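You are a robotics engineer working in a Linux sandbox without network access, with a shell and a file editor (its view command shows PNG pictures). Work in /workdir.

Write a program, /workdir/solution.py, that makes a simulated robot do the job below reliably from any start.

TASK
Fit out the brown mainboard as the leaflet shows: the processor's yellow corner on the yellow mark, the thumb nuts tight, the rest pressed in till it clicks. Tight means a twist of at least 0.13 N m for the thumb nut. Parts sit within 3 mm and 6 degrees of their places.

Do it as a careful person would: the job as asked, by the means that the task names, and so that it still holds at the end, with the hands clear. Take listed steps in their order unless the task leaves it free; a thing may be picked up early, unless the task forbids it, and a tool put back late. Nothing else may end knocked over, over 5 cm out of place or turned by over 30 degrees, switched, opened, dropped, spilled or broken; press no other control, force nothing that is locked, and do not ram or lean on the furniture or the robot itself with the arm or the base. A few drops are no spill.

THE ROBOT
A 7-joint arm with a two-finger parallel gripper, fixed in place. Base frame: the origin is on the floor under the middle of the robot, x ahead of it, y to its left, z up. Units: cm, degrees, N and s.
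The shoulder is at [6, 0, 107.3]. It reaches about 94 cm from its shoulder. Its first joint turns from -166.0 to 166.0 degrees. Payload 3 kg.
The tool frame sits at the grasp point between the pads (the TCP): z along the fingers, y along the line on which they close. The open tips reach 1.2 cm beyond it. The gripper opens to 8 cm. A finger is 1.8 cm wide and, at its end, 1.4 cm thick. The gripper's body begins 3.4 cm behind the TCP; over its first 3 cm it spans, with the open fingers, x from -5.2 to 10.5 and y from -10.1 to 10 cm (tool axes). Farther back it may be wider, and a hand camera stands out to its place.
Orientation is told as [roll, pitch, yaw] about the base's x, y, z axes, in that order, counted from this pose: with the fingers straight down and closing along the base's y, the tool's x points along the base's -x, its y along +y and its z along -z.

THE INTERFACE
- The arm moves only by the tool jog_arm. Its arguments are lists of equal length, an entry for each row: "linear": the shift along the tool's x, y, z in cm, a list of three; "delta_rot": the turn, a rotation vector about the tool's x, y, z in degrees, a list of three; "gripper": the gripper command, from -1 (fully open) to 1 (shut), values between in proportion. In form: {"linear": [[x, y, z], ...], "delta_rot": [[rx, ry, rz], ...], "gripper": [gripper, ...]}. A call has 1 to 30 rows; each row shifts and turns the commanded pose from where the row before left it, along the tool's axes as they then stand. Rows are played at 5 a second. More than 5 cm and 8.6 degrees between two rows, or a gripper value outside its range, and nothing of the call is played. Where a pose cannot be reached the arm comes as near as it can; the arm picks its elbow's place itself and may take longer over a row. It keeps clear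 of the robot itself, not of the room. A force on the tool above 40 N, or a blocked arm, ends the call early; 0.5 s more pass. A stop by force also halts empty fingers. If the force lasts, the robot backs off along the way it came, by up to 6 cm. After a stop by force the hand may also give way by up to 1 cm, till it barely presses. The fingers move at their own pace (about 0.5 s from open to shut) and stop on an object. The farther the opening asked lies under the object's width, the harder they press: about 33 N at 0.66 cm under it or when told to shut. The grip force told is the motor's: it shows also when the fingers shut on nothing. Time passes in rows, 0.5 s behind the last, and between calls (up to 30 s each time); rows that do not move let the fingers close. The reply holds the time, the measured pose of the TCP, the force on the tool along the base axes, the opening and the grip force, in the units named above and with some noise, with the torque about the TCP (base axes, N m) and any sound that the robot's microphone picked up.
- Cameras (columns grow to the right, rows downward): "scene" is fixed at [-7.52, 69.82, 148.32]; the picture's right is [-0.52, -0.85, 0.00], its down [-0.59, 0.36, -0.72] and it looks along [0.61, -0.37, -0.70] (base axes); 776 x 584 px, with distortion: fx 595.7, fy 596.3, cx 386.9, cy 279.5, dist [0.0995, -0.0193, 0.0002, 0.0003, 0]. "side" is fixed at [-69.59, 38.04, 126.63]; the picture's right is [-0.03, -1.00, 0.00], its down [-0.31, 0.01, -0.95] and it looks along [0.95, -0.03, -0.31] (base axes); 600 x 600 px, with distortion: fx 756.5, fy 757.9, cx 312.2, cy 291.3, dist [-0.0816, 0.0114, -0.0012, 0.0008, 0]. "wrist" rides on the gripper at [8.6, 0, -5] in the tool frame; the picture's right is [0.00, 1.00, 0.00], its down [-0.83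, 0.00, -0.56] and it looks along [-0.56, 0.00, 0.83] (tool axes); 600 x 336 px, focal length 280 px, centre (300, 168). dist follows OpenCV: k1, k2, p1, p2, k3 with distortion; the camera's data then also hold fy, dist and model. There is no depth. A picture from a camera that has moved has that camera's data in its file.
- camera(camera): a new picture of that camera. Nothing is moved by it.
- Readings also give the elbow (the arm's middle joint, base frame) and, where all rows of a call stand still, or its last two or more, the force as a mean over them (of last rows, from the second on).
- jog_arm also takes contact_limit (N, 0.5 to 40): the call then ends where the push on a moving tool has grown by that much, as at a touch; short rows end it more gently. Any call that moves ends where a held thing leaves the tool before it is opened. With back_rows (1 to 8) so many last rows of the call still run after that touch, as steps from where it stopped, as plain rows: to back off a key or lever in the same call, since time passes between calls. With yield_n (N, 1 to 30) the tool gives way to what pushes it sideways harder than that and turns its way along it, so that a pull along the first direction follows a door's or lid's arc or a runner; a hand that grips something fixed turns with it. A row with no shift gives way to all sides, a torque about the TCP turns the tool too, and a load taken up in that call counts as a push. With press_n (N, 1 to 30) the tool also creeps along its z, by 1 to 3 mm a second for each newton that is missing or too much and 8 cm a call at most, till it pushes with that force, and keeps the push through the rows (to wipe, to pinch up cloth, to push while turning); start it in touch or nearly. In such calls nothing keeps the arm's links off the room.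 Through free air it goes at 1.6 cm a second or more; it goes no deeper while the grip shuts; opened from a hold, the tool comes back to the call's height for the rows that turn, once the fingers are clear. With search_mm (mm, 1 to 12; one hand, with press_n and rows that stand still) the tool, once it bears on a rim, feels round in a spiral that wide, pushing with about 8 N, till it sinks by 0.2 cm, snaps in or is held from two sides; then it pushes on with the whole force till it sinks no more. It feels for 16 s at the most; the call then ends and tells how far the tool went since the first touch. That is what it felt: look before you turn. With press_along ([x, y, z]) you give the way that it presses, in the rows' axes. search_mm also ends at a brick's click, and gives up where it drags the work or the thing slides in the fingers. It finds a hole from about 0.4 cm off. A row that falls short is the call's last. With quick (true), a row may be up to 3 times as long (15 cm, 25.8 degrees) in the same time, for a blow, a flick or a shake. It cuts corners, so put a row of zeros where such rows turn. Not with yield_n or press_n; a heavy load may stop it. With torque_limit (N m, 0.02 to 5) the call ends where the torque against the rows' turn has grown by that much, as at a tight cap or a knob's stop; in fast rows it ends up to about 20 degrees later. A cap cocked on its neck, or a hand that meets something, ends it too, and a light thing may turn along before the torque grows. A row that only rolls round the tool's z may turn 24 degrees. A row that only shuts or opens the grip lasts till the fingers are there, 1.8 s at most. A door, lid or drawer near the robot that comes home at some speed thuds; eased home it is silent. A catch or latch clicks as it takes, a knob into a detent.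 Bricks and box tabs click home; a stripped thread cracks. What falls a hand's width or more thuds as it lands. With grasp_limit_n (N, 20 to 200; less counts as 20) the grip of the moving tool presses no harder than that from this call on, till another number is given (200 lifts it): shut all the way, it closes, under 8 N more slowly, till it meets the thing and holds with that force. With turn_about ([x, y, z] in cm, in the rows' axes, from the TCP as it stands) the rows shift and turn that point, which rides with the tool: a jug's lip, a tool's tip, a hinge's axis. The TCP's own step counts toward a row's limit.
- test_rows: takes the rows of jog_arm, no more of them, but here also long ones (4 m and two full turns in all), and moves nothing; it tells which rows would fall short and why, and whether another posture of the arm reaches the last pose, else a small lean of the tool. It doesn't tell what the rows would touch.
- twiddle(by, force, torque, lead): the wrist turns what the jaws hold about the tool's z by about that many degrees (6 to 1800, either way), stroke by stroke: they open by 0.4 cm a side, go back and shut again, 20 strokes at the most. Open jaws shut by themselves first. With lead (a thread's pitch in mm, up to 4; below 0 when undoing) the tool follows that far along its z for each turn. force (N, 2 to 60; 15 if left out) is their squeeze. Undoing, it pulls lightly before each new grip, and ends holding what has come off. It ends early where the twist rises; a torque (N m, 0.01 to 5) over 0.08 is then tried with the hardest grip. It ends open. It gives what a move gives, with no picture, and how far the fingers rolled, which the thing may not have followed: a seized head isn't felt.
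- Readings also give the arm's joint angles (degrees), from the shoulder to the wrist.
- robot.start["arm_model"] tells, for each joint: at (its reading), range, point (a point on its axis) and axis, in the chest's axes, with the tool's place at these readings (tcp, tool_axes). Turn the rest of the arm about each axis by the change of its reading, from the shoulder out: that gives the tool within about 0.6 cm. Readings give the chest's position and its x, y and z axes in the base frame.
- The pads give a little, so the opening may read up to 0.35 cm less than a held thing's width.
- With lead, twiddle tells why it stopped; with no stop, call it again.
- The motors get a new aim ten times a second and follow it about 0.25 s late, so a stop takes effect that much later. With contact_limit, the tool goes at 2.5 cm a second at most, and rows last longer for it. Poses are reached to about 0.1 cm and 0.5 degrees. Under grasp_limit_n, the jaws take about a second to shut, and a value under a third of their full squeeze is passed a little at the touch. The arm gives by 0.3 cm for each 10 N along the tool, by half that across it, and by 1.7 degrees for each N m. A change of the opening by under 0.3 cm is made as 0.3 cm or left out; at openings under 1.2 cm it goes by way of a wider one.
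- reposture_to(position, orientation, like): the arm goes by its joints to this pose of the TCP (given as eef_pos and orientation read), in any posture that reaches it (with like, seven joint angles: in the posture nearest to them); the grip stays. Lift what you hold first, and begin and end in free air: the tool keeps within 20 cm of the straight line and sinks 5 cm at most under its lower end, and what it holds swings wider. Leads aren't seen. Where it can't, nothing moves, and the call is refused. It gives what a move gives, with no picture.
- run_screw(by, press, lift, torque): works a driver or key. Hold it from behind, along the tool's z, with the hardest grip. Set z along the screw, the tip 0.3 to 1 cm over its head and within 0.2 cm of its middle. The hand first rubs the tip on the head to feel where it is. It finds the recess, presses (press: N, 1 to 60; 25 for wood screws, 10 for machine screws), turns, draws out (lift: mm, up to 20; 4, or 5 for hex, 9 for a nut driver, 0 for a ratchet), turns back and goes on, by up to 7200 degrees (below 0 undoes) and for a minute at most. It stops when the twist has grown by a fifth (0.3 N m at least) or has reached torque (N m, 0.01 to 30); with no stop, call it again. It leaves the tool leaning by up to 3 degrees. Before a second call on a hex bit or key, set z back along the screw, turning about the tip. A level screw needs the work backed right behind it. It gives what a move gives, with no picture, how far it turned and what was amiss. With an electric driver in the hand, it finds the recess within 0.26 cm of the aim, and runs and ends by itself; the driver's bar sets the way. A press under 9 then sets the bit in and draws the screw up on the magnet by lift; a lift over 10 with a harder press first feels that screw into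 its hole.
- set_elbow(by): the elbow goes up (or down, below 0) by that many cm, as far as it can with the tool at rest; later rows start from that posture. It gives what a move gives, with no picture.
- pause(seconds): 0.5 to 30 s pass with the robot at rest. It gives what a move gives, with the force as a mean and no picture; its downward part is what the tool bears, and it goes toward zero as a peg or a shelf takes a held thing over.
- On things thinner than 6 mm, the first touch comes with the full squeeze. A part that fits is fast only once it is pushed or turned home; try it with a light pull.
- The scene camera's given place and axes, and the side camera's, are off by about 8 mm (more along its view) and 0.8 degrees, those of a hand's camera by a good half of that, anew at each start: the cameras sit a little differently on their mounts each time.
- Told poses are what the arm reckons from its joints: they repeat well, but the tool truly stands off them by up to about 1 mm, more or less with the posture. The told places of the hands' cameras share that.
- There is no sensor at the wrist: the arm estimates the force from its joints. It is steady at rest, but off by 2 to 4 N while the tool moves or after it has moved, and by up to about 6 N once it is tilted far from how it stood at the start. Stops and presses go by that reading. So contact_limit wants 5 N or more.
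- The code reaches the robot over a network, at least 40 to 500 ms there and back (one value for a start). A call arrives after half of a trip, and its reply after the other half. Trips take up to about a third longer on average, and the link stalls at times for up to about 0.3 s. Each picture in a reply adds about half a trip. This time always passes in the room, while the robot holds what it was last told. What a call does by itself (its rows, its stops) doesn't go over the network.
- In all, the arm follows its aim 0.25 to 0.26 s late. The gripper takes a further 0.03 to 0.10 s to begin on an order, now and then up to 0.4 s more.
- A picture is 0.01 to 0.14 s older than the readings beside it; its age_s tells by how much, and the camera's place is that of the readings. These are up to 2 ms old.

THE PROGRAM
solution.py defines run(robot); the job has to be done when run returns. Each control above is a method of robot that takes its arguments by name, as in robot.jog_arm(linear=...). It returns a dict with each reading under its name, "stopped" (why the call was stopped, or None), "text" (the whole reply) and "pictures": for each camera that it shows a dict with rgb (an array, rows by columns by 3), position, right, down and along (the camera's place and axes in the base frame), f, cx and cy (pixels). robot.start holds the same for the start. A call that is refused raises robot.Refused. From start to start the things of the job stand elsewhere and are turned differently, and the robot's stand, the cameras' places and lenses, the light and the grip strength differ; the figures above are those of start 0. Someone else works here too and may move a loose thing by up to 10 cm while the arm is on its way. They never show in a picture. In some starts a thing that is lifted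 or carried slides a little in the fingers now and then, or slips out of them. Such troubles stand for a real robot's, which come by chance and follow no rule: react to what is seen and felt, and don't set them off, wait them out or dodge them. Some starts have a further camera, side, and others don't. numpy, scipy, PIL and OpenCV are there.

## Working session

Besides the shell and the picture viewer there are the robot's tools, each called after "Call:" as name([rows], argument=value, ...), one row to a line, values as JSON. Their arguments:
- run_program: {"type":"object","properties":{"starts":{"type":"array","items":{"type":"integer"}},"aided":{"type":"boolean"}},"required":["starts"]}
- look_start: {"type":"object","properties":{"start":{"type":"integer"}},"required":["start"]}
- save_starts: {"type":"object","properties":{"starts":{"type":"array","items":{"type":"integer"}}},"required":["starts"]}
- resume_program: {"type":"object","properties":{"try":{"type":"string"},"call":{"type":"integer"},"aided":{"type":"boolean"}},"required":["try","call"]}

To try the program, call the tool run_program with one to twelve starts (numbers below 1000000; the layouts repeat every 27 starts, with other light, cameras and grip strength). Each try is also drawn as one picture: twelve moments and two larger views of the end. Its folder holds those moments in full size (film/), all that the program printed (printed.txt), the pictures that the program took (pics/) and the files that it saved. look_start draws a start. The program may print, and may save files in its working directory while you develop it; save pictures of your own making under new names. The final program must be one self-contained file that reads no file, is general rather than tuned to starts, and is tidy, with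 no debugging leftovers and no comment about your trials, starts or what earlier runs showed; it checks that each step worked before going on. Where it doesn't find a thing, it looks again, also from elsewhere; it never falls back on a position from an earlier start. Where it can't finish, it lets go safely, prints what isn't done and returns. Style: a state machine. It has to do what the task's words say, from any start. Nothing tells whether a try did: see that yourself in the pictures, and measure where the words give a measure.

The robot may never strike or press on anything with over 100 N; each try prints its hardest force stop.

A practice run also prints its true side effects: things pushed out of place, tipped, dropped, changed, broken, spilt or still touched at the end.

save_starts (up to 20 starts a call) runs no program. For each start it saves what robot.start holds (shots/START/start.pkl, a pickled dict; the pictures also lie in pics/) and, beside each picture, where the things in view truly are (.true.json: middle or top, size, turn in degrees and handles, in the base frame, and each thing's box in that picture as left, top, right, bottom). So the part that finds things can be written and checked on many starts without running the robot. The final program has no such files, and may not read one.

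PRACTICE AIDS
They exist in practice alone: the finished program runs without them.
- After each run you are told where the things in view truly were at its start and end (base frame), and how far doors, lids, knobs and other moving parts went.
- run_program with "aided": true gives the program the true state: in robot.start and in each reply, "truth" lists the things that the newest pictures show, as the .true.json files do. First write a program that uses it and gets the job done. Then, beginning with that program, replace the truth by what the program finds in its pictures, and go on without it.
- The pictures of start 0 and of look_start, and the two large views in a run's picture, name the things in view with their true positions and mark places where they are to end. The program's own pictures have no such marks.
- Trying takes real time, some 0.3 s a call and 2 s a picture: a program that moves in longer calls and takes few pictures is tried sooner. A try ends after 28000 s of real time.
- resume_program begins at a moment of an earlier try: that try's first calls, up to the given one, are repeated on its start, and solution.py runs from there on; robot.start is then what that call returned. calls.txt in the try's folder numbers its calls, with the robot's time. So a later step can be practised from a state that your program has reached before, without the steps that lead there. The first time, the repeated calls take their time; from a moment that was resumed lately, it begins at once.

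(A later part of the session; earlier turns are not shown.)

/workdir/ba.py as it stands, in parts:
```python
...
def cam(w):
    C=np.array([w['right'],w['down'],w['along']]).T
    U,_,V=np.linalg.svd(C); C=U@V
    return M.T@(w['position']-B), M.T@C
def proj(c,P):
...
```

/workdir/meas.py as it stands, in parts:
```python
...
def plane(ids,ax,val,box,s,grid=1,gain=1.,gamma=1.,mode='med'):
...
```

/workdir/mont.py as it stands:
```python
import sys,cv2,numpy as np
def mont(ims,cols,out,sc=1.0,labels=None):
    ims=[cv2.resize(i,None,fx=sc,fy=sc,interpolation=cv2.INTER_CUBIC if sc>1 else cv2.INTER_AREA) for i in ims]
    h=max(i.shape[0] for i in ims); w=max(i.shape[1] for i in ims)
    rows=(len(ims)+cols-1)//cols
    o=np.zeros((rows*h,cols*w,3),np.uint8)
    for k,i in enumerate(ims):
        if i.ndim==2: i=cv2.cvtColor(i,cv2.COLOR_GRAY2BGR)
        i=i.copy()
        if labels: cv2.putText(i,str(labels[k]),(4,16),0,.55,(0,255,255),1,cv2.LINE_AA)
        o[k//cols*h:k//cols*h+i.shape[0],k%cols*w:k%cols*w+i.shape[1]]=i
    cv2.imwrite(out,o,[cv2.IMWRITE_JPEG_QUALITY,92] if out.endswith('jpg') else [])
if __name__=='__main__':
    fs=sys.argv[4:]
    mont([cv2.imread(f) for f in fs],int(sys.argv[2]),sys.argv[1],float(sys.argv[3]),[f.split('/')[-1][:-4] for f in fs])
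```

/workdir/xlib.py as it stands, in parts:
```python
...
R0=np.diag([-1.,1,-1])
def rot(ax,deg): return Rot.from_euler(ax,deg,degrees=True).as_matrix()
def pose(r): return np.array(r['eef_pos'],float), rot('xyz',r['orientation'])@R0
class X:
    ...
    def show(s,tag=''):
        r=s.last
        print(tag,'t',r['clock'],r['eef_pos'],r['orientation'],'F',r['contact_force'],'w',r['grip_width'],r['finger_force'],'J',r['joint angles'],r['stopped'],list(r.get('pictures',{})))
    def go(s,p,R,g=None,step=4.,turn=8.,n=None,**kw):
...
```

View /workdir/view/a.jpg

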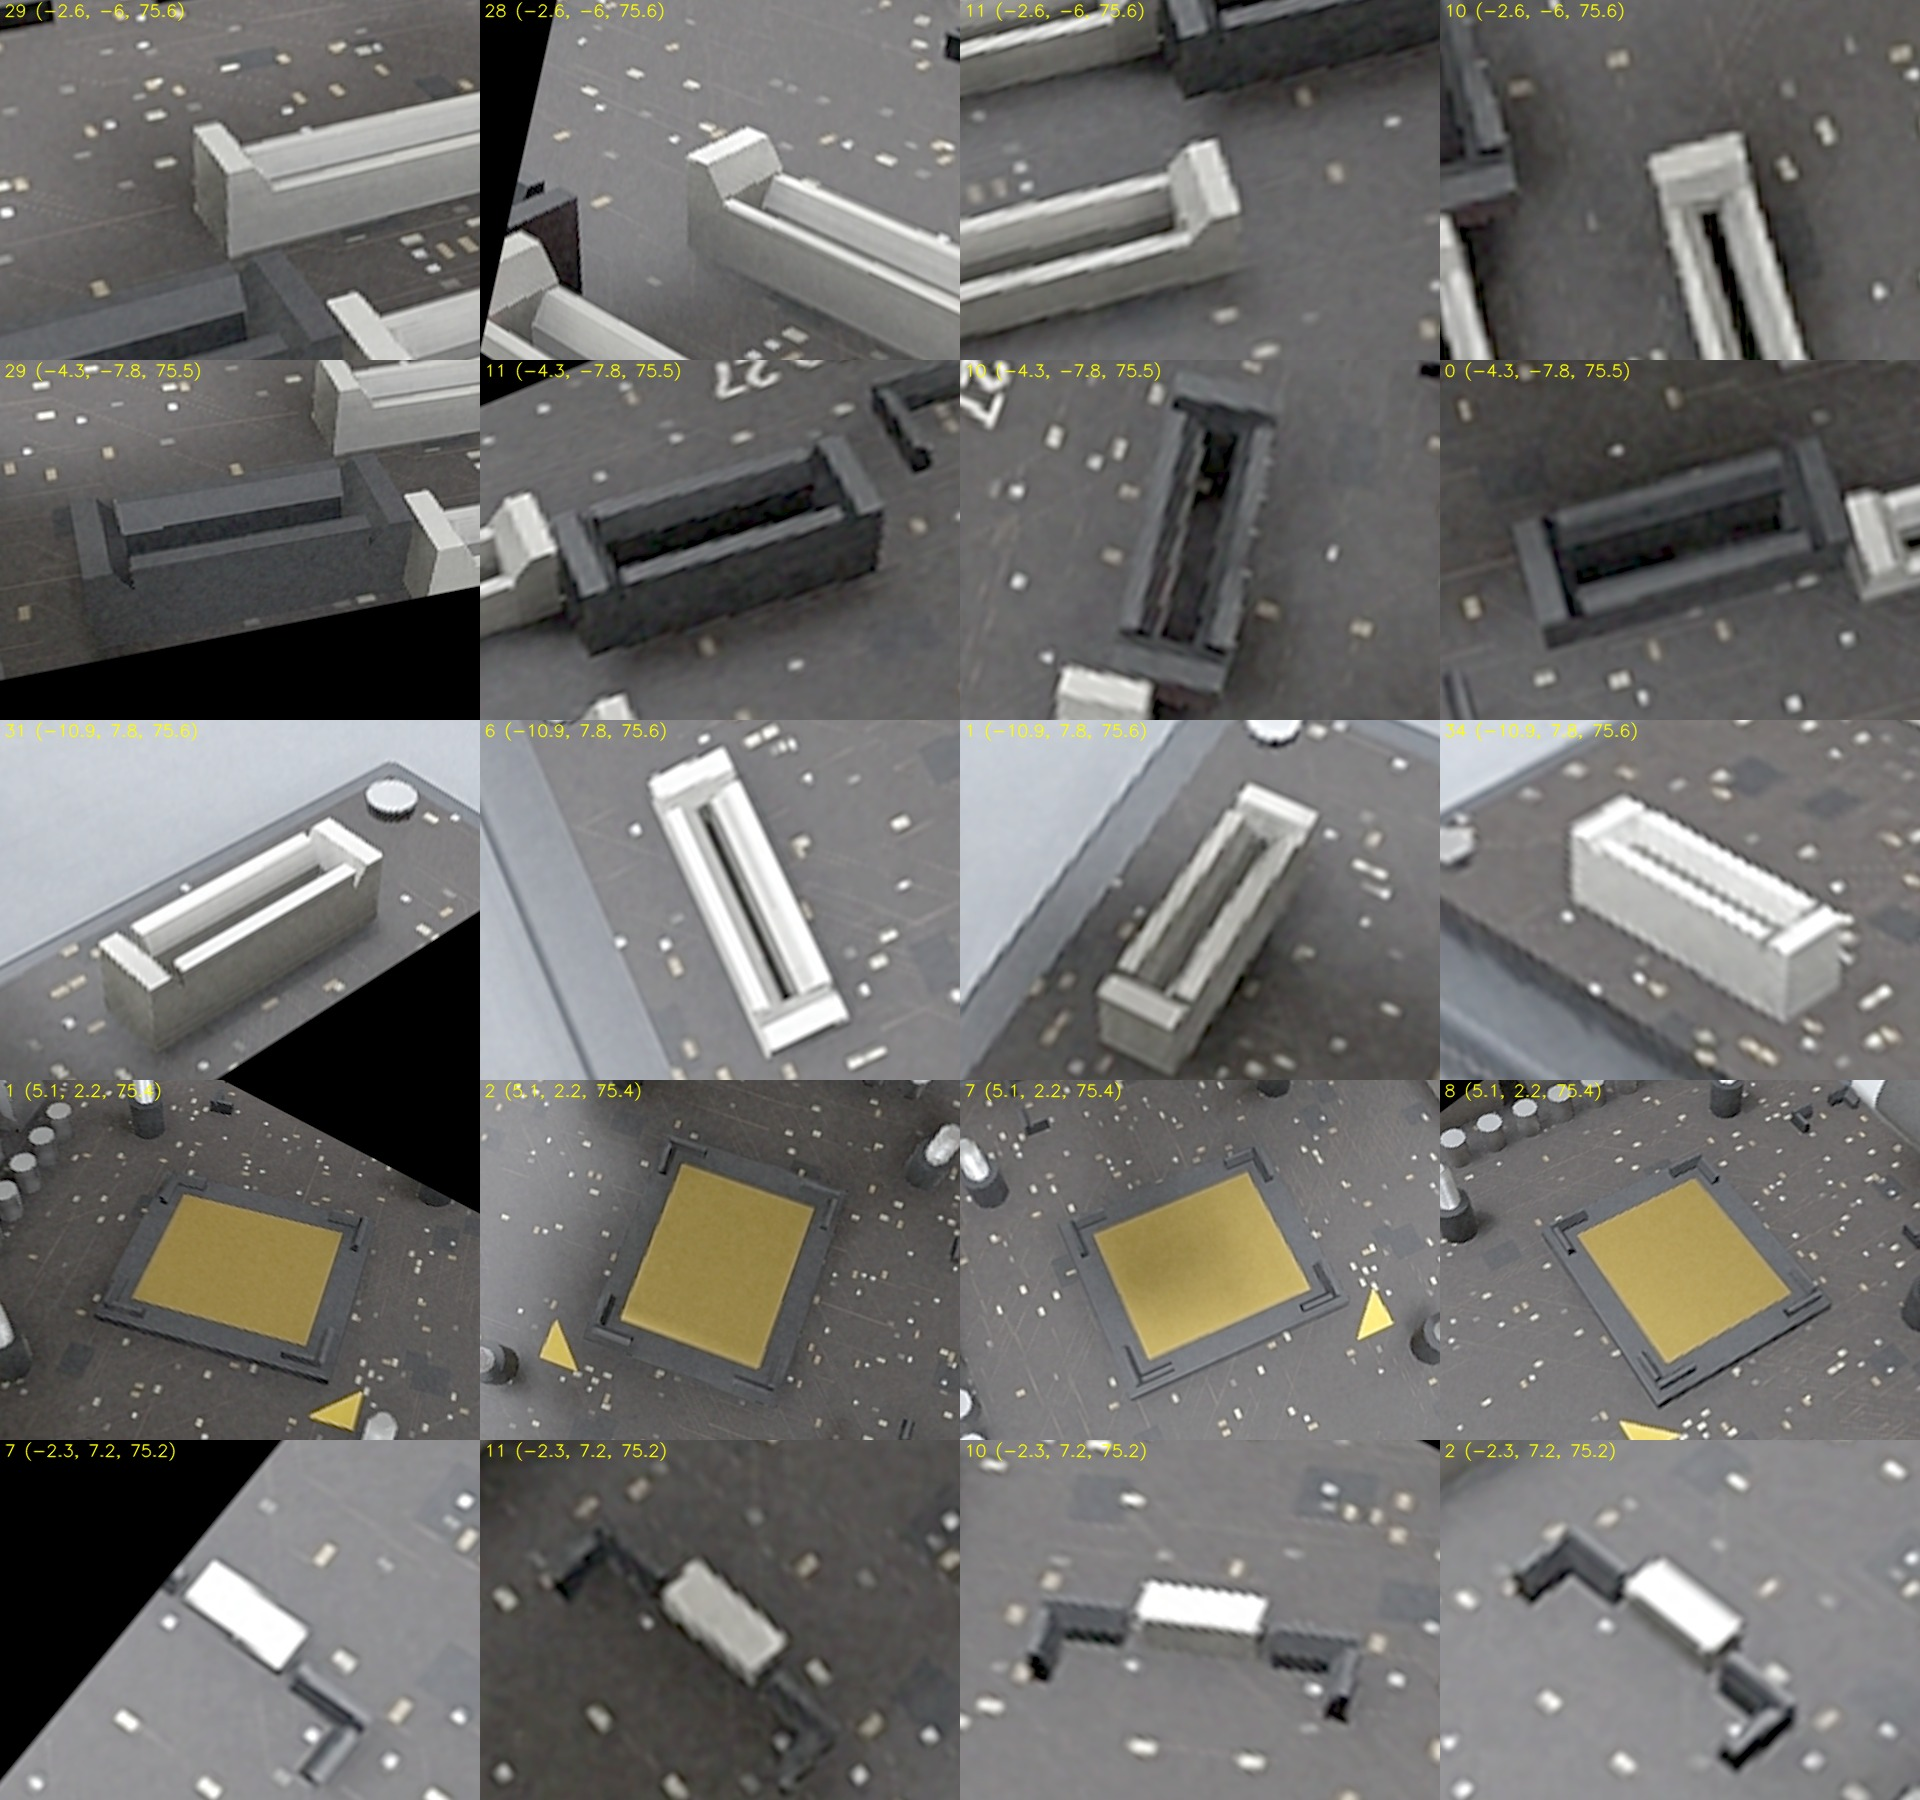

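```bash
cd /workdir; python3 - <<'E'
from meas import *
k=dict(gamma=.6,grid=.5)
ims=[plane([28],1,-6.22,(-3.5,4.5,74.5,77.5),.009,**k),plane([28],1,-6.22,(4,12,74.5,77.5),.009,**k),
plane([28],1,-1.72,(0,8,74.5,78.5),.009,**k),plane([29],1,-8.3,(-7,1,74,77),.009,**k),
plane([31],0,-10.5,(4,12,74,77),.009,**k),plane([27],1,-13.1,(29,37,73,77.8),.009,**k),
plane(range(15),2,76.1,(-7,1,-9.5,-5),.009,**k),plane(range(15),2,76.1,(-12.5,-4.5,5.5,10),.009,**k),
]
mont(ims,2,'view/a.jpg',1,['mem','mem','stud','coin','x1','nut','z76.1','z76.1'])
E
```

```text
(no output)
```

View /workdir/view/a.jpg

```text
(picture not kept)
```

```bash
cd /workdir; cat > hand.py <<'E'
import pickle,numpy as np,cv2
from xlib import *
from mont import mont
def pj(w,P):
    C=np.array([w['right'],w['down'],w['along']]); q=(P.reshape(-1,3)-w['position'])@C.T
    K=np.array([[w['f'],0,w['cx']],[0,w.get('fy',w['f']),w['cy']],[0,0,1.]])
    return cv2.projectPoints(q,np.zeros(3),np.zeros(3),K,np.array(w.get('dist',np.zeros(5)),float))[0].reshape(P.shape[:-1]+(2,)).astype(np.float32)
c=[]
for s in range(30):
    d=pickle.load(open(f'shots/{s}/start.pkl','rb')); p,R=pose(d)
    for n in('scene','side'):
        w=d['pictures'][n]; v=R.T@(w['position']-p); uv=pj(w,p+R@np.array([0,0,-16.]))
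        if 0<uv[1] and 60<uv[0]<w['rgb'].shape[1]-60: c.append((s,n,v/np.linalg.norm(v),np.linalg.norm(v)/w['f'],w,p,R))
ims=[];lab=[]
for ax in(1,0):
  for s,n,v,res,w,p,R in sorted(c,key=lambda a:-abs(a[2][ax])+a[3]*.7)[:3]:
    a,b=np.meshgrid(np.arange(-14,14,.045),np.arange(-20,4,.045)); z=0*a
    uv=pj(w,p+np.dstack([a,z,b] if ax==1 else [z,a,b])@R.T)
    o=cv2.remap(w['rgb'],uv[...,0],uv[...,1],cv2.INTER_CUBIC)[:,:,::-1].copy(); g=o.copy()
    for t in range(-14,14,2): x=int((t+14)/.045); cv2.line(g,(x,0),(x,999),(0,255,255)); cv2.putText(o,str(t),(x,525),0,.4,(0,0,255))
    for t in range(-20,4,2): x=int((t+20)/.045); cv2.line(g,(0,x),(999,x),(0,255,255)); cv2.putText(o,str(t),(0,x),0,.4,(0,0,255))
    ims.append(cv2.addWeighted(o,.8,g,.2,0)); lab.append(f'{s} {n} {v.round(2)}')
mont(ims,3,'view/a.jpg',1,lab)
E
python3 hand.py
```

```text
(no output)
```

View /workdir/view/a.jpg

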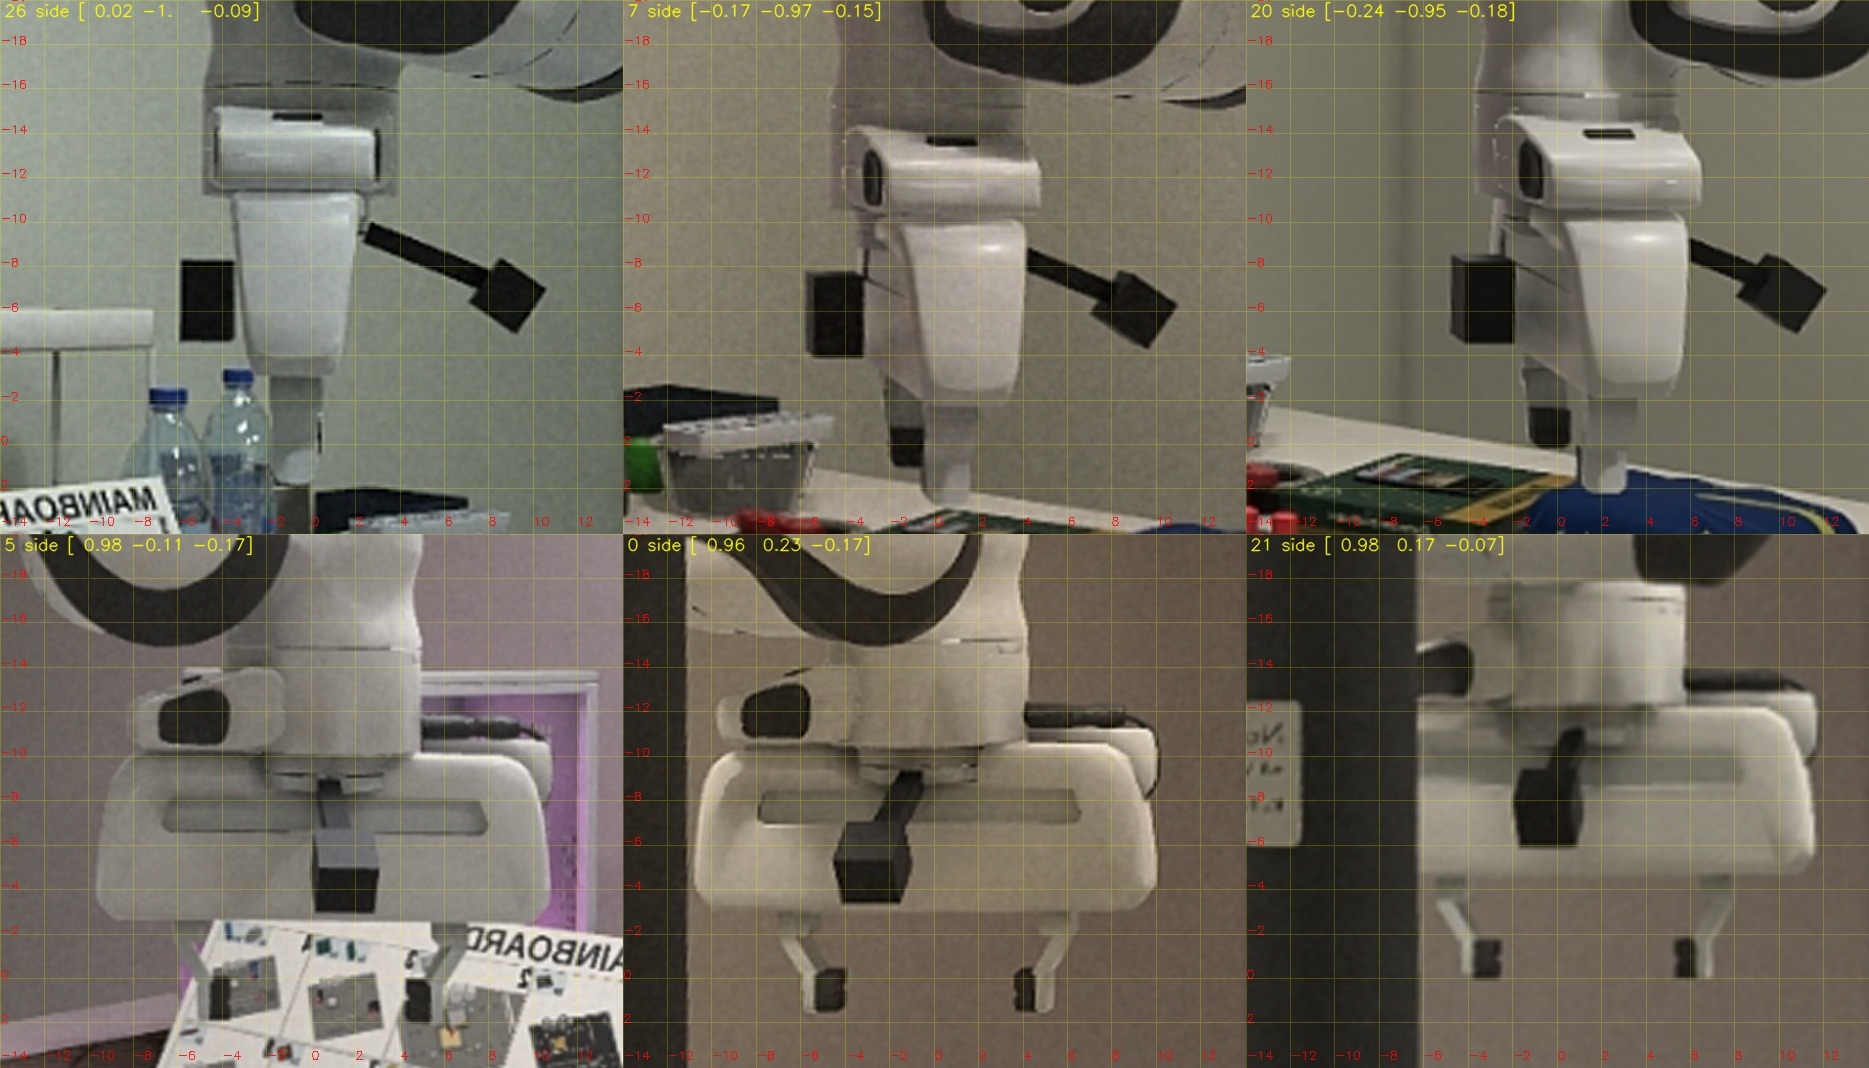

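```bash
cd /workdir; cat > e3.py <<'E'
def run(robot):
    x=X(robot); t0=time.time(); print(t0)
    np.set_printoptions(suppress=True,precision=3)
    def cam():
        w=robot.camera(camera='wrist')['pictures']['wrist']
        C=np.array([w['right'],w['down'],w['along']]).T
        R=C@np.array([[0,1,0],[-.8268,0,-.5626],[-.5626,0,.8268]])
        print('   cam tcp',w['position']-R@[8.62,-.03,-5.035],Rot.from_matrix(R@R0).as_euler('xyz',degrees=True))
    def sh(t): r=x.last; print(t,r['clock'],r['eef_pos'],r['orientation'],r['contact_force'],round(time.time()-t0,1))
    def jog(l,n=1,r=(0,0,0)):
        x.last=robot.jog_arm(linear=[list(l)]+[[0,0,0]]*(n-1),delta_rot=[list(r)]+[[0,0,0]]*(n-1),gripper=[-1]*n); sh(f'jog{l}{n}{r}')
    x.go([45,30,88],rot('z',45)@R0); sh('go'); cam()
    for i in range(3): x.last=robot.pause(seconds=.5); sh('pause')
    cam()
    for i in range(3): jog((0,0,0))
    cam()
    jog((0,0,0),5);cam()
    for i in range(3): jog((0,0,1))
    cam()
    for i in range(4): jog((0.05,0,0))
    cam()
    for i in range(3): jog((0,0,0),1,(0,.3,0))
    cam()
    r=robot.test_rows(linear=[[-50,0,0]],delta_rot=[[0,0,0]],gripper=[-1]); print(r); sh('test')
    r=robot.test_rows(linear=[[-10,0,0],[0,0,0]],delta_rot=[[0,0,0],[0,0,-90]],gripper=[-1,-1]); print(r); sh('test')
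    x.last=robot.reposture_to(position=[60,10,92],orientation=[0,0,120],like=[10,10,0,110,0,60,-110]); sh('repost'); print(x.last['text'])
    x.last=robot.reposture_to(position=[30,50,92],orientation=[0,0,45],like=[64,10,0,110,0,60,20]); sh('repost'); print(x.last['text'])
    print(time.time())
E
cat xlib.py e3.py > solution.py
```

```text
(no output)
```

Call:
run_program(starts=[5,6])

```text
start 5: the program ran to its end; ended at 27 s after 29 calls; force stops 0; side effects: none; picture: runs/007_start5/film.png
truly, at the start (base frame, cm): processor middle [56.6, 19.1, 74.4], turned -45.0 degrees; finned cooler middle [65.8, 23.3, 75.0], turned -45.0 degrees; thumb nut middle [65.3, 6.4, 75.3], turned 176.0 degrees; thumb nut middle [70.1, 35.9, 75.3], turned -14.0 degrees; thumb nut middle [78.9, 18.2, 75.3], turned 41.0 degrees; thumb nut middle [52.7, 13.8, 73.9], turned 155.0 degrees; orange fan middle [72.5, 15.6, 74.1], turned -101.0 degrees; memory stick middle [77.6, 24.6, 75.2], turned -45.0 degrees; memory stick middle [80.5, 27.4, 75.2], turned -45.0 degrees; graphics card middle [36.8, 53.5, 76.8], turned -45.0 degrees; network card middle [33.7, 58.7, 76.2], turned -45.0 degrees; blue drive middle [28.4, 59.6, 74.0], turned -53.0 degrees; square heat sink middle [20.6, 51.1, 74.1], turned -130.0 degrees; narrow heat sink middle [28.4, 72.9, 74.4], turned -81.0 degrees; coin cell middle [27.2, 47.7, 74.4], turned -45.0 degrees
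truly, at the end (base frame, cm): processor middle [56.6, 19.1, 74.4], turned -45.0 degrees; finned cooler middle [65.8, 23.3, 75.0], turned -45.0 degrees; thumb nut middle [65.3, 6.4, 75.3], turned 176.0 degrees; thumb nut middle [70.1, 35.9, 75.3], turned -14.0 degrees; thumb nut middle [78.9, 18.2, 75.3], turned 41.0 degrees; thumb nut middle [52.7, 13.8, 73.9], turned 155.0 degrees; orange fan middle [72.5, 15.6, 74.1], turned -101.0 degrees; memory stick middle [77.6, 24.6, 75.2], turned -45.0 degrees; memory stick middle [80.5, 27.4, 75.2], turned -45.0 degrees; graphics card middle [36.8, 53.5, 76.8], turned -45.0 degrees; network card middle [33.7, 58.7, 76.2], turned -45.0 degrees; blue drive middle [28.4, 59.6, 74.0], turned -53.0 degrees; square heat sink middle [20.6, 51.1, 74.1], turned -130.0 degrees; narrow heat sink middle [28.4, 72.9, 74.4], turned -81.0 degrees; coin cell middle [27.2, 47.7, 74.4], turned -45.0 degrees; brown mainboard middle [50.6, 38.5, 75.7], turned -45.0 degrees
9] [-1.4, -2.0, 1.2] 11.8
jog(0, 0, 1)1(0, 0, 0) 12.6 [45.0, 29.94, 85.93] [-0.2, -0.1, 44.9] [1.3, -0.8, 1.0] 12.3
jog(0, 0, 1)1(0, 0, 0) 13.4 [44.98, 29.96, 84.89] [-0.2, 0.0, 44.9] [-0.5, -0.5, 0.2] 12.8
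   cam tcp [44.963 29.949 84.908] [-0.257 -0.091 44.924]
jog(0.05, 0, 0)1(0, 0, 0) 14.4 [44.97, 29.96, 84.91] [-0.2, -0.1, 44.9] [-0.5, -0.4, 0.3] 14.1
jog(0.05, 0, 0)1(0, 0, 0) 15.2 [44.87, 29.94, 84.9] [-0.2, -0.1, 44.9] [0.5, -1.3, 0.8] 14.6
jog(0.05, 0, 0)1(0, 0, 0) 16.1 [44.89, 29.83, 84.92] [-0.2, -0.1, 44.9] [1.1, -1.5, 0.3] 15.1
jog(0.05, 0, 0)1(0, 0, 0) 16.9 [44.8, 29.83, 84.92] [-0.2, -0.1, 44.9] [1.7, -1.7, -0.2] 16.6
   cam tcp [44.806 29.799 84.931] [-0.27  -0.109 44.923]
jog(0, 0, 0)1(0, 0.3, 0) 17.9 [44.83, 29.84, 84.92] [0.0, 0.4, 44.9] [0.8, -1.1, -0.2] 17.7
jog(0, 0, 0)1(0, 0.3, 0) 18.7 [44.82, 29.84, 84.92] [0.0, 0.3, 44.9] [0.7, -1.2, -0.1] 18.4
jog(0, 0, 0)1(0, 0.3, 0) 19.6 [44.85, 29.85, 84.93] [-0.1, 1.0, 44.9] [0.9, 0.4, 1.2] 18.9
   cam tcp [44.836 29.832 84.949] [-0.186  0.977 44.892]
{'stopped': None, 'text': 'would fall short: row 1 (row 1: the arm is stretched; short by 18.4 cm and 0.0 degrees; no clear posture reaches the last pose from here)', 'would fall short': 'row 1 (row 1: the arm is stretched; short by 18.4 cm and 0.0 degrees; no clear posture reaches the last pose from here)', 'pictures': {}}
test 19.6 [44.85, 29.85, 84.93] [-0.1, 1.0, 44.9] [0.9, 0.4, 1.2] 20.4
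{'stopped': None, 'text': 'every row is in reach', 'every row is in reach': '', 'pictures': {}}
test 19.6 [44.85, 29.85, 84.93] [-0.1, 1.0, 44.9] [0.9, 0.4, 1.2] 20.6
repost 22.9 [60.0, 10.01, 92.05] [-0.1, 0.0, 119.9] [-0.7, 0.3, 1.1] 22.5
clock: 22.9
eef_pos: [60.0, 10.01, 92.05]
orientation: [-0.1, 0.0, 119.9]
contact_force: [-0.7, 0.3, 1.1]
wrist_torque: [-0.02, -0.25, 0.06]
grip_width: 8.0
finger_force: 0.0
joint angles: [-7.4, 12.9, 18.0, 126.9, -6.1, 40.9, -105.2]
elbow: [20.9, 0.57, 136.4]
chest position: [0.02, -0.0, 107.31]
chest axes: [[1.0, -0.0001, 0.0], [0.0001, 1.0, 0.0], [0.0, 0.0, 1.0]]
repost 26.6 [29.94, 50.04, 92.03] [0.1, -0.1, 44.9] [-0.8, -0.3, 1.0] 25.8
clock: 26.6
eef_pos: [29.94, 50.04, 92.03]
orientation: [0.1, -0.1, 44.9]
contact_force: [-0.8, -0.3, 1.0]
wrist_torque: [0.02, -0.27, 0.07]
grip_width: 8.0
finger_force: 0.0
joint angles: [80.5, 13.6, -16.2, 125.8, 5.7, 41.2, 15.5]
elbow: [10.81, 14.5, 136.21]
chest position: [0.02, 0.01, 107.31]
chest axes: [[1.0, 0.0, 0.0], [0.0, 1.0, -0.0001], [0.0, 0.0001, 1.0]]
1798060444.846788

start 6: the program ran to its end; ended at 24 s after 29 calls; force stops 0; side effects: none; picture: runs/007_start6/film.png
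truly, at the start (base frame, cm): processor middle [60.1, 8.5, 74.4], turned -45.0 degrees; finned cooler middle [69.3, 12.8, 75.0], turned -45.0 degrees; thumb nut middle [64.3, 3.6, 75.3], turned -45.0 degrees; thumb nut middle [74.4, 21.7, 75.3], turned 73.0 degrees; thumb nut middle [64.8, -3.7, 75.3], turned 104.0 degrees; thumb nut middle [90.1, 15.2, 75.3], turned -55.0 degrees; orange fan middle [77.8, 4.3, 74.1], turned -45.0 degrees; memory stick middle [81.2, 14.0, 75.2], turned -45.0 degrees; memory stick middle [84.0, 16.9, 75.2], turned -45.0 degrees; graphics card middle [40.3, 42.9, 76.8], turned -45.0 degrees; network card middle [30.2, 57.4, 74.1], turned -142.0 degrees; blue drive middle [42.0, 57.7, 74.0], turned 62.0 degrees; square heat sink middle [26.4, 46.2, 74.1], turned -174.0 degrees; narrow heat sink middle [31.2, 50.1, 74.4], turned 61.0 degrees; coin cell middle [30.7, 37.1, 74.4], turned -45.0 degrees; brown mainboard middle [54.1, 28.0, 75.7], turned -45.0 degrees
truly, at the end (base frame, cm): processor middle [60.1, 8.5, 74.4], turned -45.0 degrees; finned cooler middle [69.3, 12.8, 75.0], turned -45.0 degrees; thumb nut middle [64.3, 3.6, 75.3], turned -45.0 degrees; thumb nut middle [74.4, 21.7, 75.3], turned 73.0 degrees; thumb nut middle [64.8, -3.7, 75.3], turned 104.0 degrees; thumb nut middle [90.1, 15.2, 75.3], turned -55.0 degrees; orange fan middle [77.8, 4.3, 74.1], turned -45.0 degrees; memory stick middle [81.2, 14.0, 75.2], turned -45.0 degrees; memory stick middle [84.0, 16.9, 75.2], turned -45.0 degrees; graphics card middle [40.3, 42.9, 76.8], turned -45.0 degrees; network card middle [30.2, 57.4, 74.1], turned -142.0 degrees; blue drive middle [42.0, 57.7, 74.0], turned 62.0 degrees; square heat sink middle [26.4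, 46.2, 74.1], turned -174.0 degrees; narrow heat sink middle [31.2, 50.1, 74.4], turned 61.0 degrees; coin cell middle [30.7, 37.1, 74.4], turned -45.0 degrees; brown mainboard middle [54.1, 28.0, 75.7], turned -45.0 degrees
44.8] [-0.7, -1.1, 2.1] 10.1
jog(0, 0, 1)1(0, 0, 0) 10.7 [45.01, 30.0, 86.05] [0.1, 0.1, 44.8] [-0.6, -1.4, 1.5] 10.7
jog(0, 0, 1)1(0, 0, 0) 11.5 [44.99, 30.0, 85.02] [0.1, 0.1, 44.8] [0.3, -0.4, -0.5] 11.9
   cam tcp [45.004 30.069 85.022] [ 0.107  0.151 44.767]
jog(0.05, 0, 0)1(0, 0, 0) 12.3 [44.98, 30.0, 85.03] [0.1, 0.1, 44.8] [0.1, -0.3, -0.2] 12.8
jog(0.05, 0, 0)1(0, 0, 0) 13.1 [44.91, 29.87, 85.06] [0.1, 0.1, 44.8] [0.2, -0.5, 1.0] 13.4
jog(0.05, 0, 0)1(0, 0, 0) 13.9 [44.92, 29.88, 85.05] [0.1, 0.1, 44.8] [0.1, -0.4, 0.9] 13.9
jog(0.05, 0, 0)1(0, 0, 0) 14.6 [44.92, 29.88, 85.05] [0.1, 0.1, 44.8] [0.1, -0.3, 1.1] 14.4
   cam tcp [44.914 29.969 85.044] [ 0.106  0.14  44.766]
jog(0, 0, 0)1(0, 0.3, 0) 15.5 [44.92, 29.88, 85.05] [0.1, 0.1, 44.8] [0.2, -0.4, 1.0] 15.6
jog(0, 0, 0)1(0, 0.3, 0) 16.3 [44.87, 29.83, 85.06] [0.0, 0.7, 44.8] [-0.1, -0.7, 1.5] 16.1
jog(0, 0, 0)1(0, 0.3, 0) 17.0 [44.84, 29.82, 85.02] [0.0, 0.8, 44.8] [-0.2, -0.8, 1.5] 17.3
   cam tcp [44.83  29.884 85.028] [ 0.07   0.847 44.779]
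{'stopped': None, 'text': 'would fall short: row 1 (row 1: the arm is stretched; short by 18.5 cm and 0.0 degrees; no clear posture reaches the last pose from here)', 'would fall short': 'row 1 (row 1: the arm is stretched; short by 18.5 cm and 0.0 degrees; no clear posture reaches the last pose from here)', 'pictures': {}}
test 17.0 [44.84, 29.82, 85.02] [0.0, 0.8, 44.8] [-0.2, -0.8, 1.5] 18.2
{'stopped': None, 'text': 'every row is in reach', 'every row is in reach': '', 'pictures': {}}
test 17.0 [44.84, 29.82, 85.02] [0.0, 0.8, 44.8] [-0.2, -0.8, 1.5] 18.4
repost 20.3 [60.05, 9.98, 92.01] [0.2, -0.2, 120.0] [0.0, -0.5, 1.3] 20.2
clock: 20.3
eef_pos: [60.05, 9.98, 92.01]
orientation: [0.2, -0.2, 120.0]
contact_force: [0.0, -0.5, 1.3]
wrist_torque: [0.01, 0.15, 0.05]
grip_width: 7.99
finger_force: 0.1
joint angles: [-5.5, 13.0, 16.0, 126.6, -5.2, 41.2, -105.9]
elbow: [21.01, 0.79, 136.31]
chest position: [0.0, -0.0, 107.29]
chest axes: [[1.0, -0.0001, 0.0], [0.0001, 1.0, 0.0], [0.0, 0.0, 1.0]]
repost 23.9 [29.96, 49.98, 91.99] [-0.1, 0.1, 45.0] [0.4, -0.9, 0.8] 22.3
clock: 23.9
eef_pos: [29.96, 49.98, 91.99]
orientation: [-0.1, 0.1, 45.0]
contact_force: [0.4, -0.9, 0.8]
wrist_torque: [0.29, 0.18, 0.1]
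grip_width: 7.99
finger_force: 0.2
joint angles: [78.4, 13.5, -14.2, 125.7, 4.8, 41.4, 16.0]
elbow: [10.99, 14.5, 136.22]
chest position: [-0.01, -0.0, 107.29]
chest axes: [[1.0, 0.0001, 0.0001], [-0.0001, 1.0, 0.0], [-0.0001, 0.0, 1.0]]
1798060442.8022406
```

```bash
cd /workdir; ls runs; head -3 runs/*_start6/printed.txt;  head -30 runs/007*/printed.txt
```

```text
003_start5
004_start5
005_start5
006_start5
007_start5
007_start6
1798060420.515321
go 1.8 [45.01, 29.99, 88.0] [0.1, 0.1, 45.1] [-0.6, -1.1, 0.9] 1.5
   cam tcp [45.011 30.062 87.983] [ 0.154  0.145 44.946]
==> runs/007_start5/printed.txt <==
1798060419.046778
go 2.8 [45.0, 29.94, 87.94] [0.0, 0.0, 45.1] [-0.1, -1.5, 0.9] 1.8
   cam tcp [45.009 29.907 87.939] [-0.184 -0.033 44.992]
pause 4.1 [44.97, 29.95, 87.96] [-0.2, -0.1, 44.9] [-1.2, -1.0, 1.0] 3.4
pause 5.2 [44.97, 29.95, 87.96] [-0.2, -0.1, 44.9] [-1.0, -1.1, 1.0] 4.0
pause 6.3 [44.97, 29.95, 87.96] [-0.2, -0.1, 44.9] [-1.1, -1.1, 0.9] 5.7
   cam tcp [44.954 29.926 87.946] [-0.266 -0.078 44.917]
jog(0, 0, 0)1(0, 0, 0) 7.3 [44.97, 29.95, 87.96] [-0.2, -0.1, 44.9] [-1.1, -1.0, 1.0] 6.9
jog(0, 0, 0)1(0, 0, 0) 8.2 [44.97, 29.95, 87.96] [-0.2, -0.1, 44.9] [-1.1, -0.9, 1.1] 7.6
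jog(0, 0, 0)1(0, 0, 0) 9.0 [44.97, 29.95, 87.96] [-0.2, -0.1, 44.9] [-1.0, -1.2, 0.8] 8.1
   cam tcp [44.965 29.926 87.946] [-0.268 -0.08  44.914]
jog(0, 0, 0)5(0, 0, 0) 10.8 [44.97, 29.95, 87.96] [-0.2, -0.1, 44.9] [-1.2, -1.1, 1.1] 9.9
   cam tcp [44.965 29.926 87.946] [-0.267 -0.079 44.912]
jog(0, 0, 1)1(0, 0, 0) 11.8 [44.98, 29.93, 86.92] [-0.2, -0.1, 44.9] [-1.4, -2.0, 1.2] 11.8
jog(0, 0, 1)1(0, 0, 0) 12.6 [45.0, 29.94, 85.93] [-0.2, -0.1, 44.9] [1.3, -0.8, 1.0] 12.3
jog(0, 0, 1)1(0, 0, 0) 13.4 [44.98, 29.96, 84.89] [-0.2, 0.0, 44.9] [-0.5, -0.5, 0.2] 12.8
   cam tcp [44.963 29.949 84.908] [-0.257 -0.091 44.924]
jog(0.05, 0, 0)1(0, 0, 0) 14.4 [44.97, 29.96, 84.91] [-0.2, -0.1, 44.9] [-0.5, -0.4, 0.3] 14.1
jog(0.05, 0, 0)1(0, 0, 0) 15.2 [44.87, 29.94, 84.9] [-0.2, -0.1, 44.9] [0.5, -1.3, 0.8] 14.6
jog(0.05, 0, 0)1(0, 0, 0) 16.1 [44.89, 29.83, 84.92] [-0.2, -0.1, 44.9] [1.1, -1.5, 0.3] 15.1
jog(0.05, 0, 0)1(0, 0, 0) 16.9 [44.8, 29.83, 84.92] [-0.2, -0.1, 44.9] [1.7, -1.7, -0.2] 16.6
   cam tcp [44.806 29.799 84.931] [-0.27  -0.109 44.923]
jog(0, 0, 0)1(0, 0.3, 0) 17.9 [44.83, 29.84, 84.92] [0.0, 0.4, 44.9] [0.8, -1.1, -0.2] 17.7
jog(0, 0, 0)1(0, 0.3, 0) 18.7 [44.82, 29.84, 84.92] [0.0, 0.3, 44.9] [0.7, -1.2, -0.1] 18.4
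jog(0, 0, 0)1(0, 0.3, 0) 19.6 [44.85, 29.85, 84.93] [-0.1, 1.0, 44.9] [0.9, 0.4, 1.2] 18.9
   cam tcp [44.836 29.832 84.949] [-0.186  0.977 44.892]
{'stopped': None, 'text': 'would fall short: row 1 (row 1: the arm is stretched; short by 18.4 cm and 0.0 degrees; no clear posture reaches the last pose from here)', 'would fall short': 'row 1 (row 1: the arm is stretched; short by 18.4 cm and 0.0 degrees; no clear posture reaches the last pose from here)', 'pictures': {}}
test 19.6 [44.85, 29.85, 84.93] [-0.1, 1.0, 44.9] [0.9, 0.4, 1.2] 20.4
{'stopped': None, 'text': 'every row is in reach', 'every row is in reach': '', 'pictures': {}}
test 19.6 [44.85, 29.85, 84.93] [-0.1, 1.0, 44.9] [0.9, 0.4, 1.2] 20.6

==> runs/007_start6/printed.txt <==
1798060420.515321
go 1.8 [45.01, 29.99, 88.0] [0.1, 0.1, 45.1] [-0.6, -1.1, 0.9] 1.5
   cam tcp [45.011 30.062 87.983] [ 0.154  0.145 44.946]
pause 2.9 [45.0, 30.01, 88.02] [0.1, 0.1, 44.8] [-0.8, -1.2, 0.9] 3.0
pause 4.0 [44.99, 30.01, 88.02] [0.1, 0.1, 44.8] [-0.7, -1.2, 1.1] 3.6
pause 5.0 [44.99, 30.01, 88.02] [0.1, 0.1, 44.8] [-0.8, -1.2, 1.0] 4.3
   cam tcp [44.985 30.09  88.005] [ 0.095  0.13  44.771]
jog(0, 0, 0)1(0, 0, 0) 5.9 [44.99, 30.01, 88.02] [0.1, 0.1, 44.8] [-0.8, -1.3, 1.0] 6.2
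jog(0, 0, 0)1(0, 0, 0) 6.7 [44.99, 30.01, 88.02] [0.1, 0.1, 44.8] [-0.6, -1.3, 1.0] 6.7
jog(0, 0, 0)1(0, 0, 0) 7.4 [44.99, 30.01, 88.02] [0.1, 0.1, 44.8] [-0.9, -1.3, 1.0] 7.2
   cam tcp [44.985 30.101 88.005] [ 0.094  0.128 44.773]
jog(0, 0, 0)5(0, 0, 0) 9.1 [45.0, 30.01, 88.02] [0.1, 0.1, 44.8] [-0.9, -1.3, 1.0] 8.8
   cam tcp [44.985 30.1   88.005] [ 0.095  0.127 44.771]
jog(0, 0, 1)1(0, 0, 0) 9.9 [45.01, 30.04, 87.06] [0.0, 0.1, 44.8] [-0.7, -1.1, 2.1] 10.1
jog(0, 0, 1)1(0, 0, 0) 10.7 [45.01, 30.0, 86.05] [0.1, 0.1, 44.8] [-0.6, -1.4, 1.5] 10.7
jog(0, 0, 1)1(0, 0, 0) 11.5 [44.99, 30.0, 85.02] [0.1, 0.1, 44.8] [0.3, -0.4, -0.5] 11.9
   cam tcp [45.004 30.069 85.022] [ 0.107  0.151 44.767]
jog(0.05, 0, 0)1(0, 0, 0) 12.3 [44.98, 30.0, 85.03] [0.1, 0.1, 44.8] [0.1, -0.3, -0.2] 12.8
jog(0.05, 0, 0)1(0, 0, 0) 13.1 [44.91, 29.87, 85.06] [0.1, 0.1, 44.8] [0.2, -0.5, 1.0] 13.4
jog(0.05, 0, 0)1(0, 0, 0) 13.9 [44.92, 29.88, 85.05] [0.1, 0.1, 44.8] [0.1, -0.4, 0.9] 13.9
jog(0.05, 0, 0)1(0, 0, 0) 14.6 [44.92, 29.88, 85.05] [0.1, 0.1, 44.8] [0.1, -0.3, 1.1] 14.4
   cam tcp [44.914 29.969 85.044] [ 0.106  0.14  44.766]
jog(0, 0, 0)1(0, 0.3, 0) 15.5 [44.92, 29.88, 85.05] [0.1, 0.1, 44.8] [0.2, -0.4, 1.0] 15.6
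jog(0, 0, 0)1(0, 0.3, 0) 16.3 [44.87, 29.83, 85.06] [0.0, 0.7, 44.8] [-0.1, -0.7, 1.5] 16.1
jog(0, 0, 0)1(0, 0.3, 0) 17.0 [44.84, 29.82, 85.02] [0.0, 0.8, 44.8] [-0.2, -0.8, 1.5] 17.3
   cam tcp [44.83  29.884 85.028] [ 0.07   0.847 44.779]
{'stopped': None, 'text': 'would fall short: row 1 (row 1: the arm is stretched; short by 18.5 cm and 0.0 degrees; no clear posture reaches the last pose from here)', 'would fall short': 'row 1 (row 1: the arm is stretched; short by 18.5 cm and 0.0 degrees; no clear posture reaches the last pose from here)', 'pictures': {}}
test 17.0 [44.84, 29.82, 85.02] [0.0, 0.8, 44.8] [-0.2, -0.8, 1.5] 18.2
{'stopped': None, 'text': 'every row is in reach', 'every row is in reach': '', 'pictures': {}}
test 17.0 [44.84, 29.82, 85.02] [0.0, 0.8, 44.8] [-0.2, -0.8, 1.5] 18.4
```

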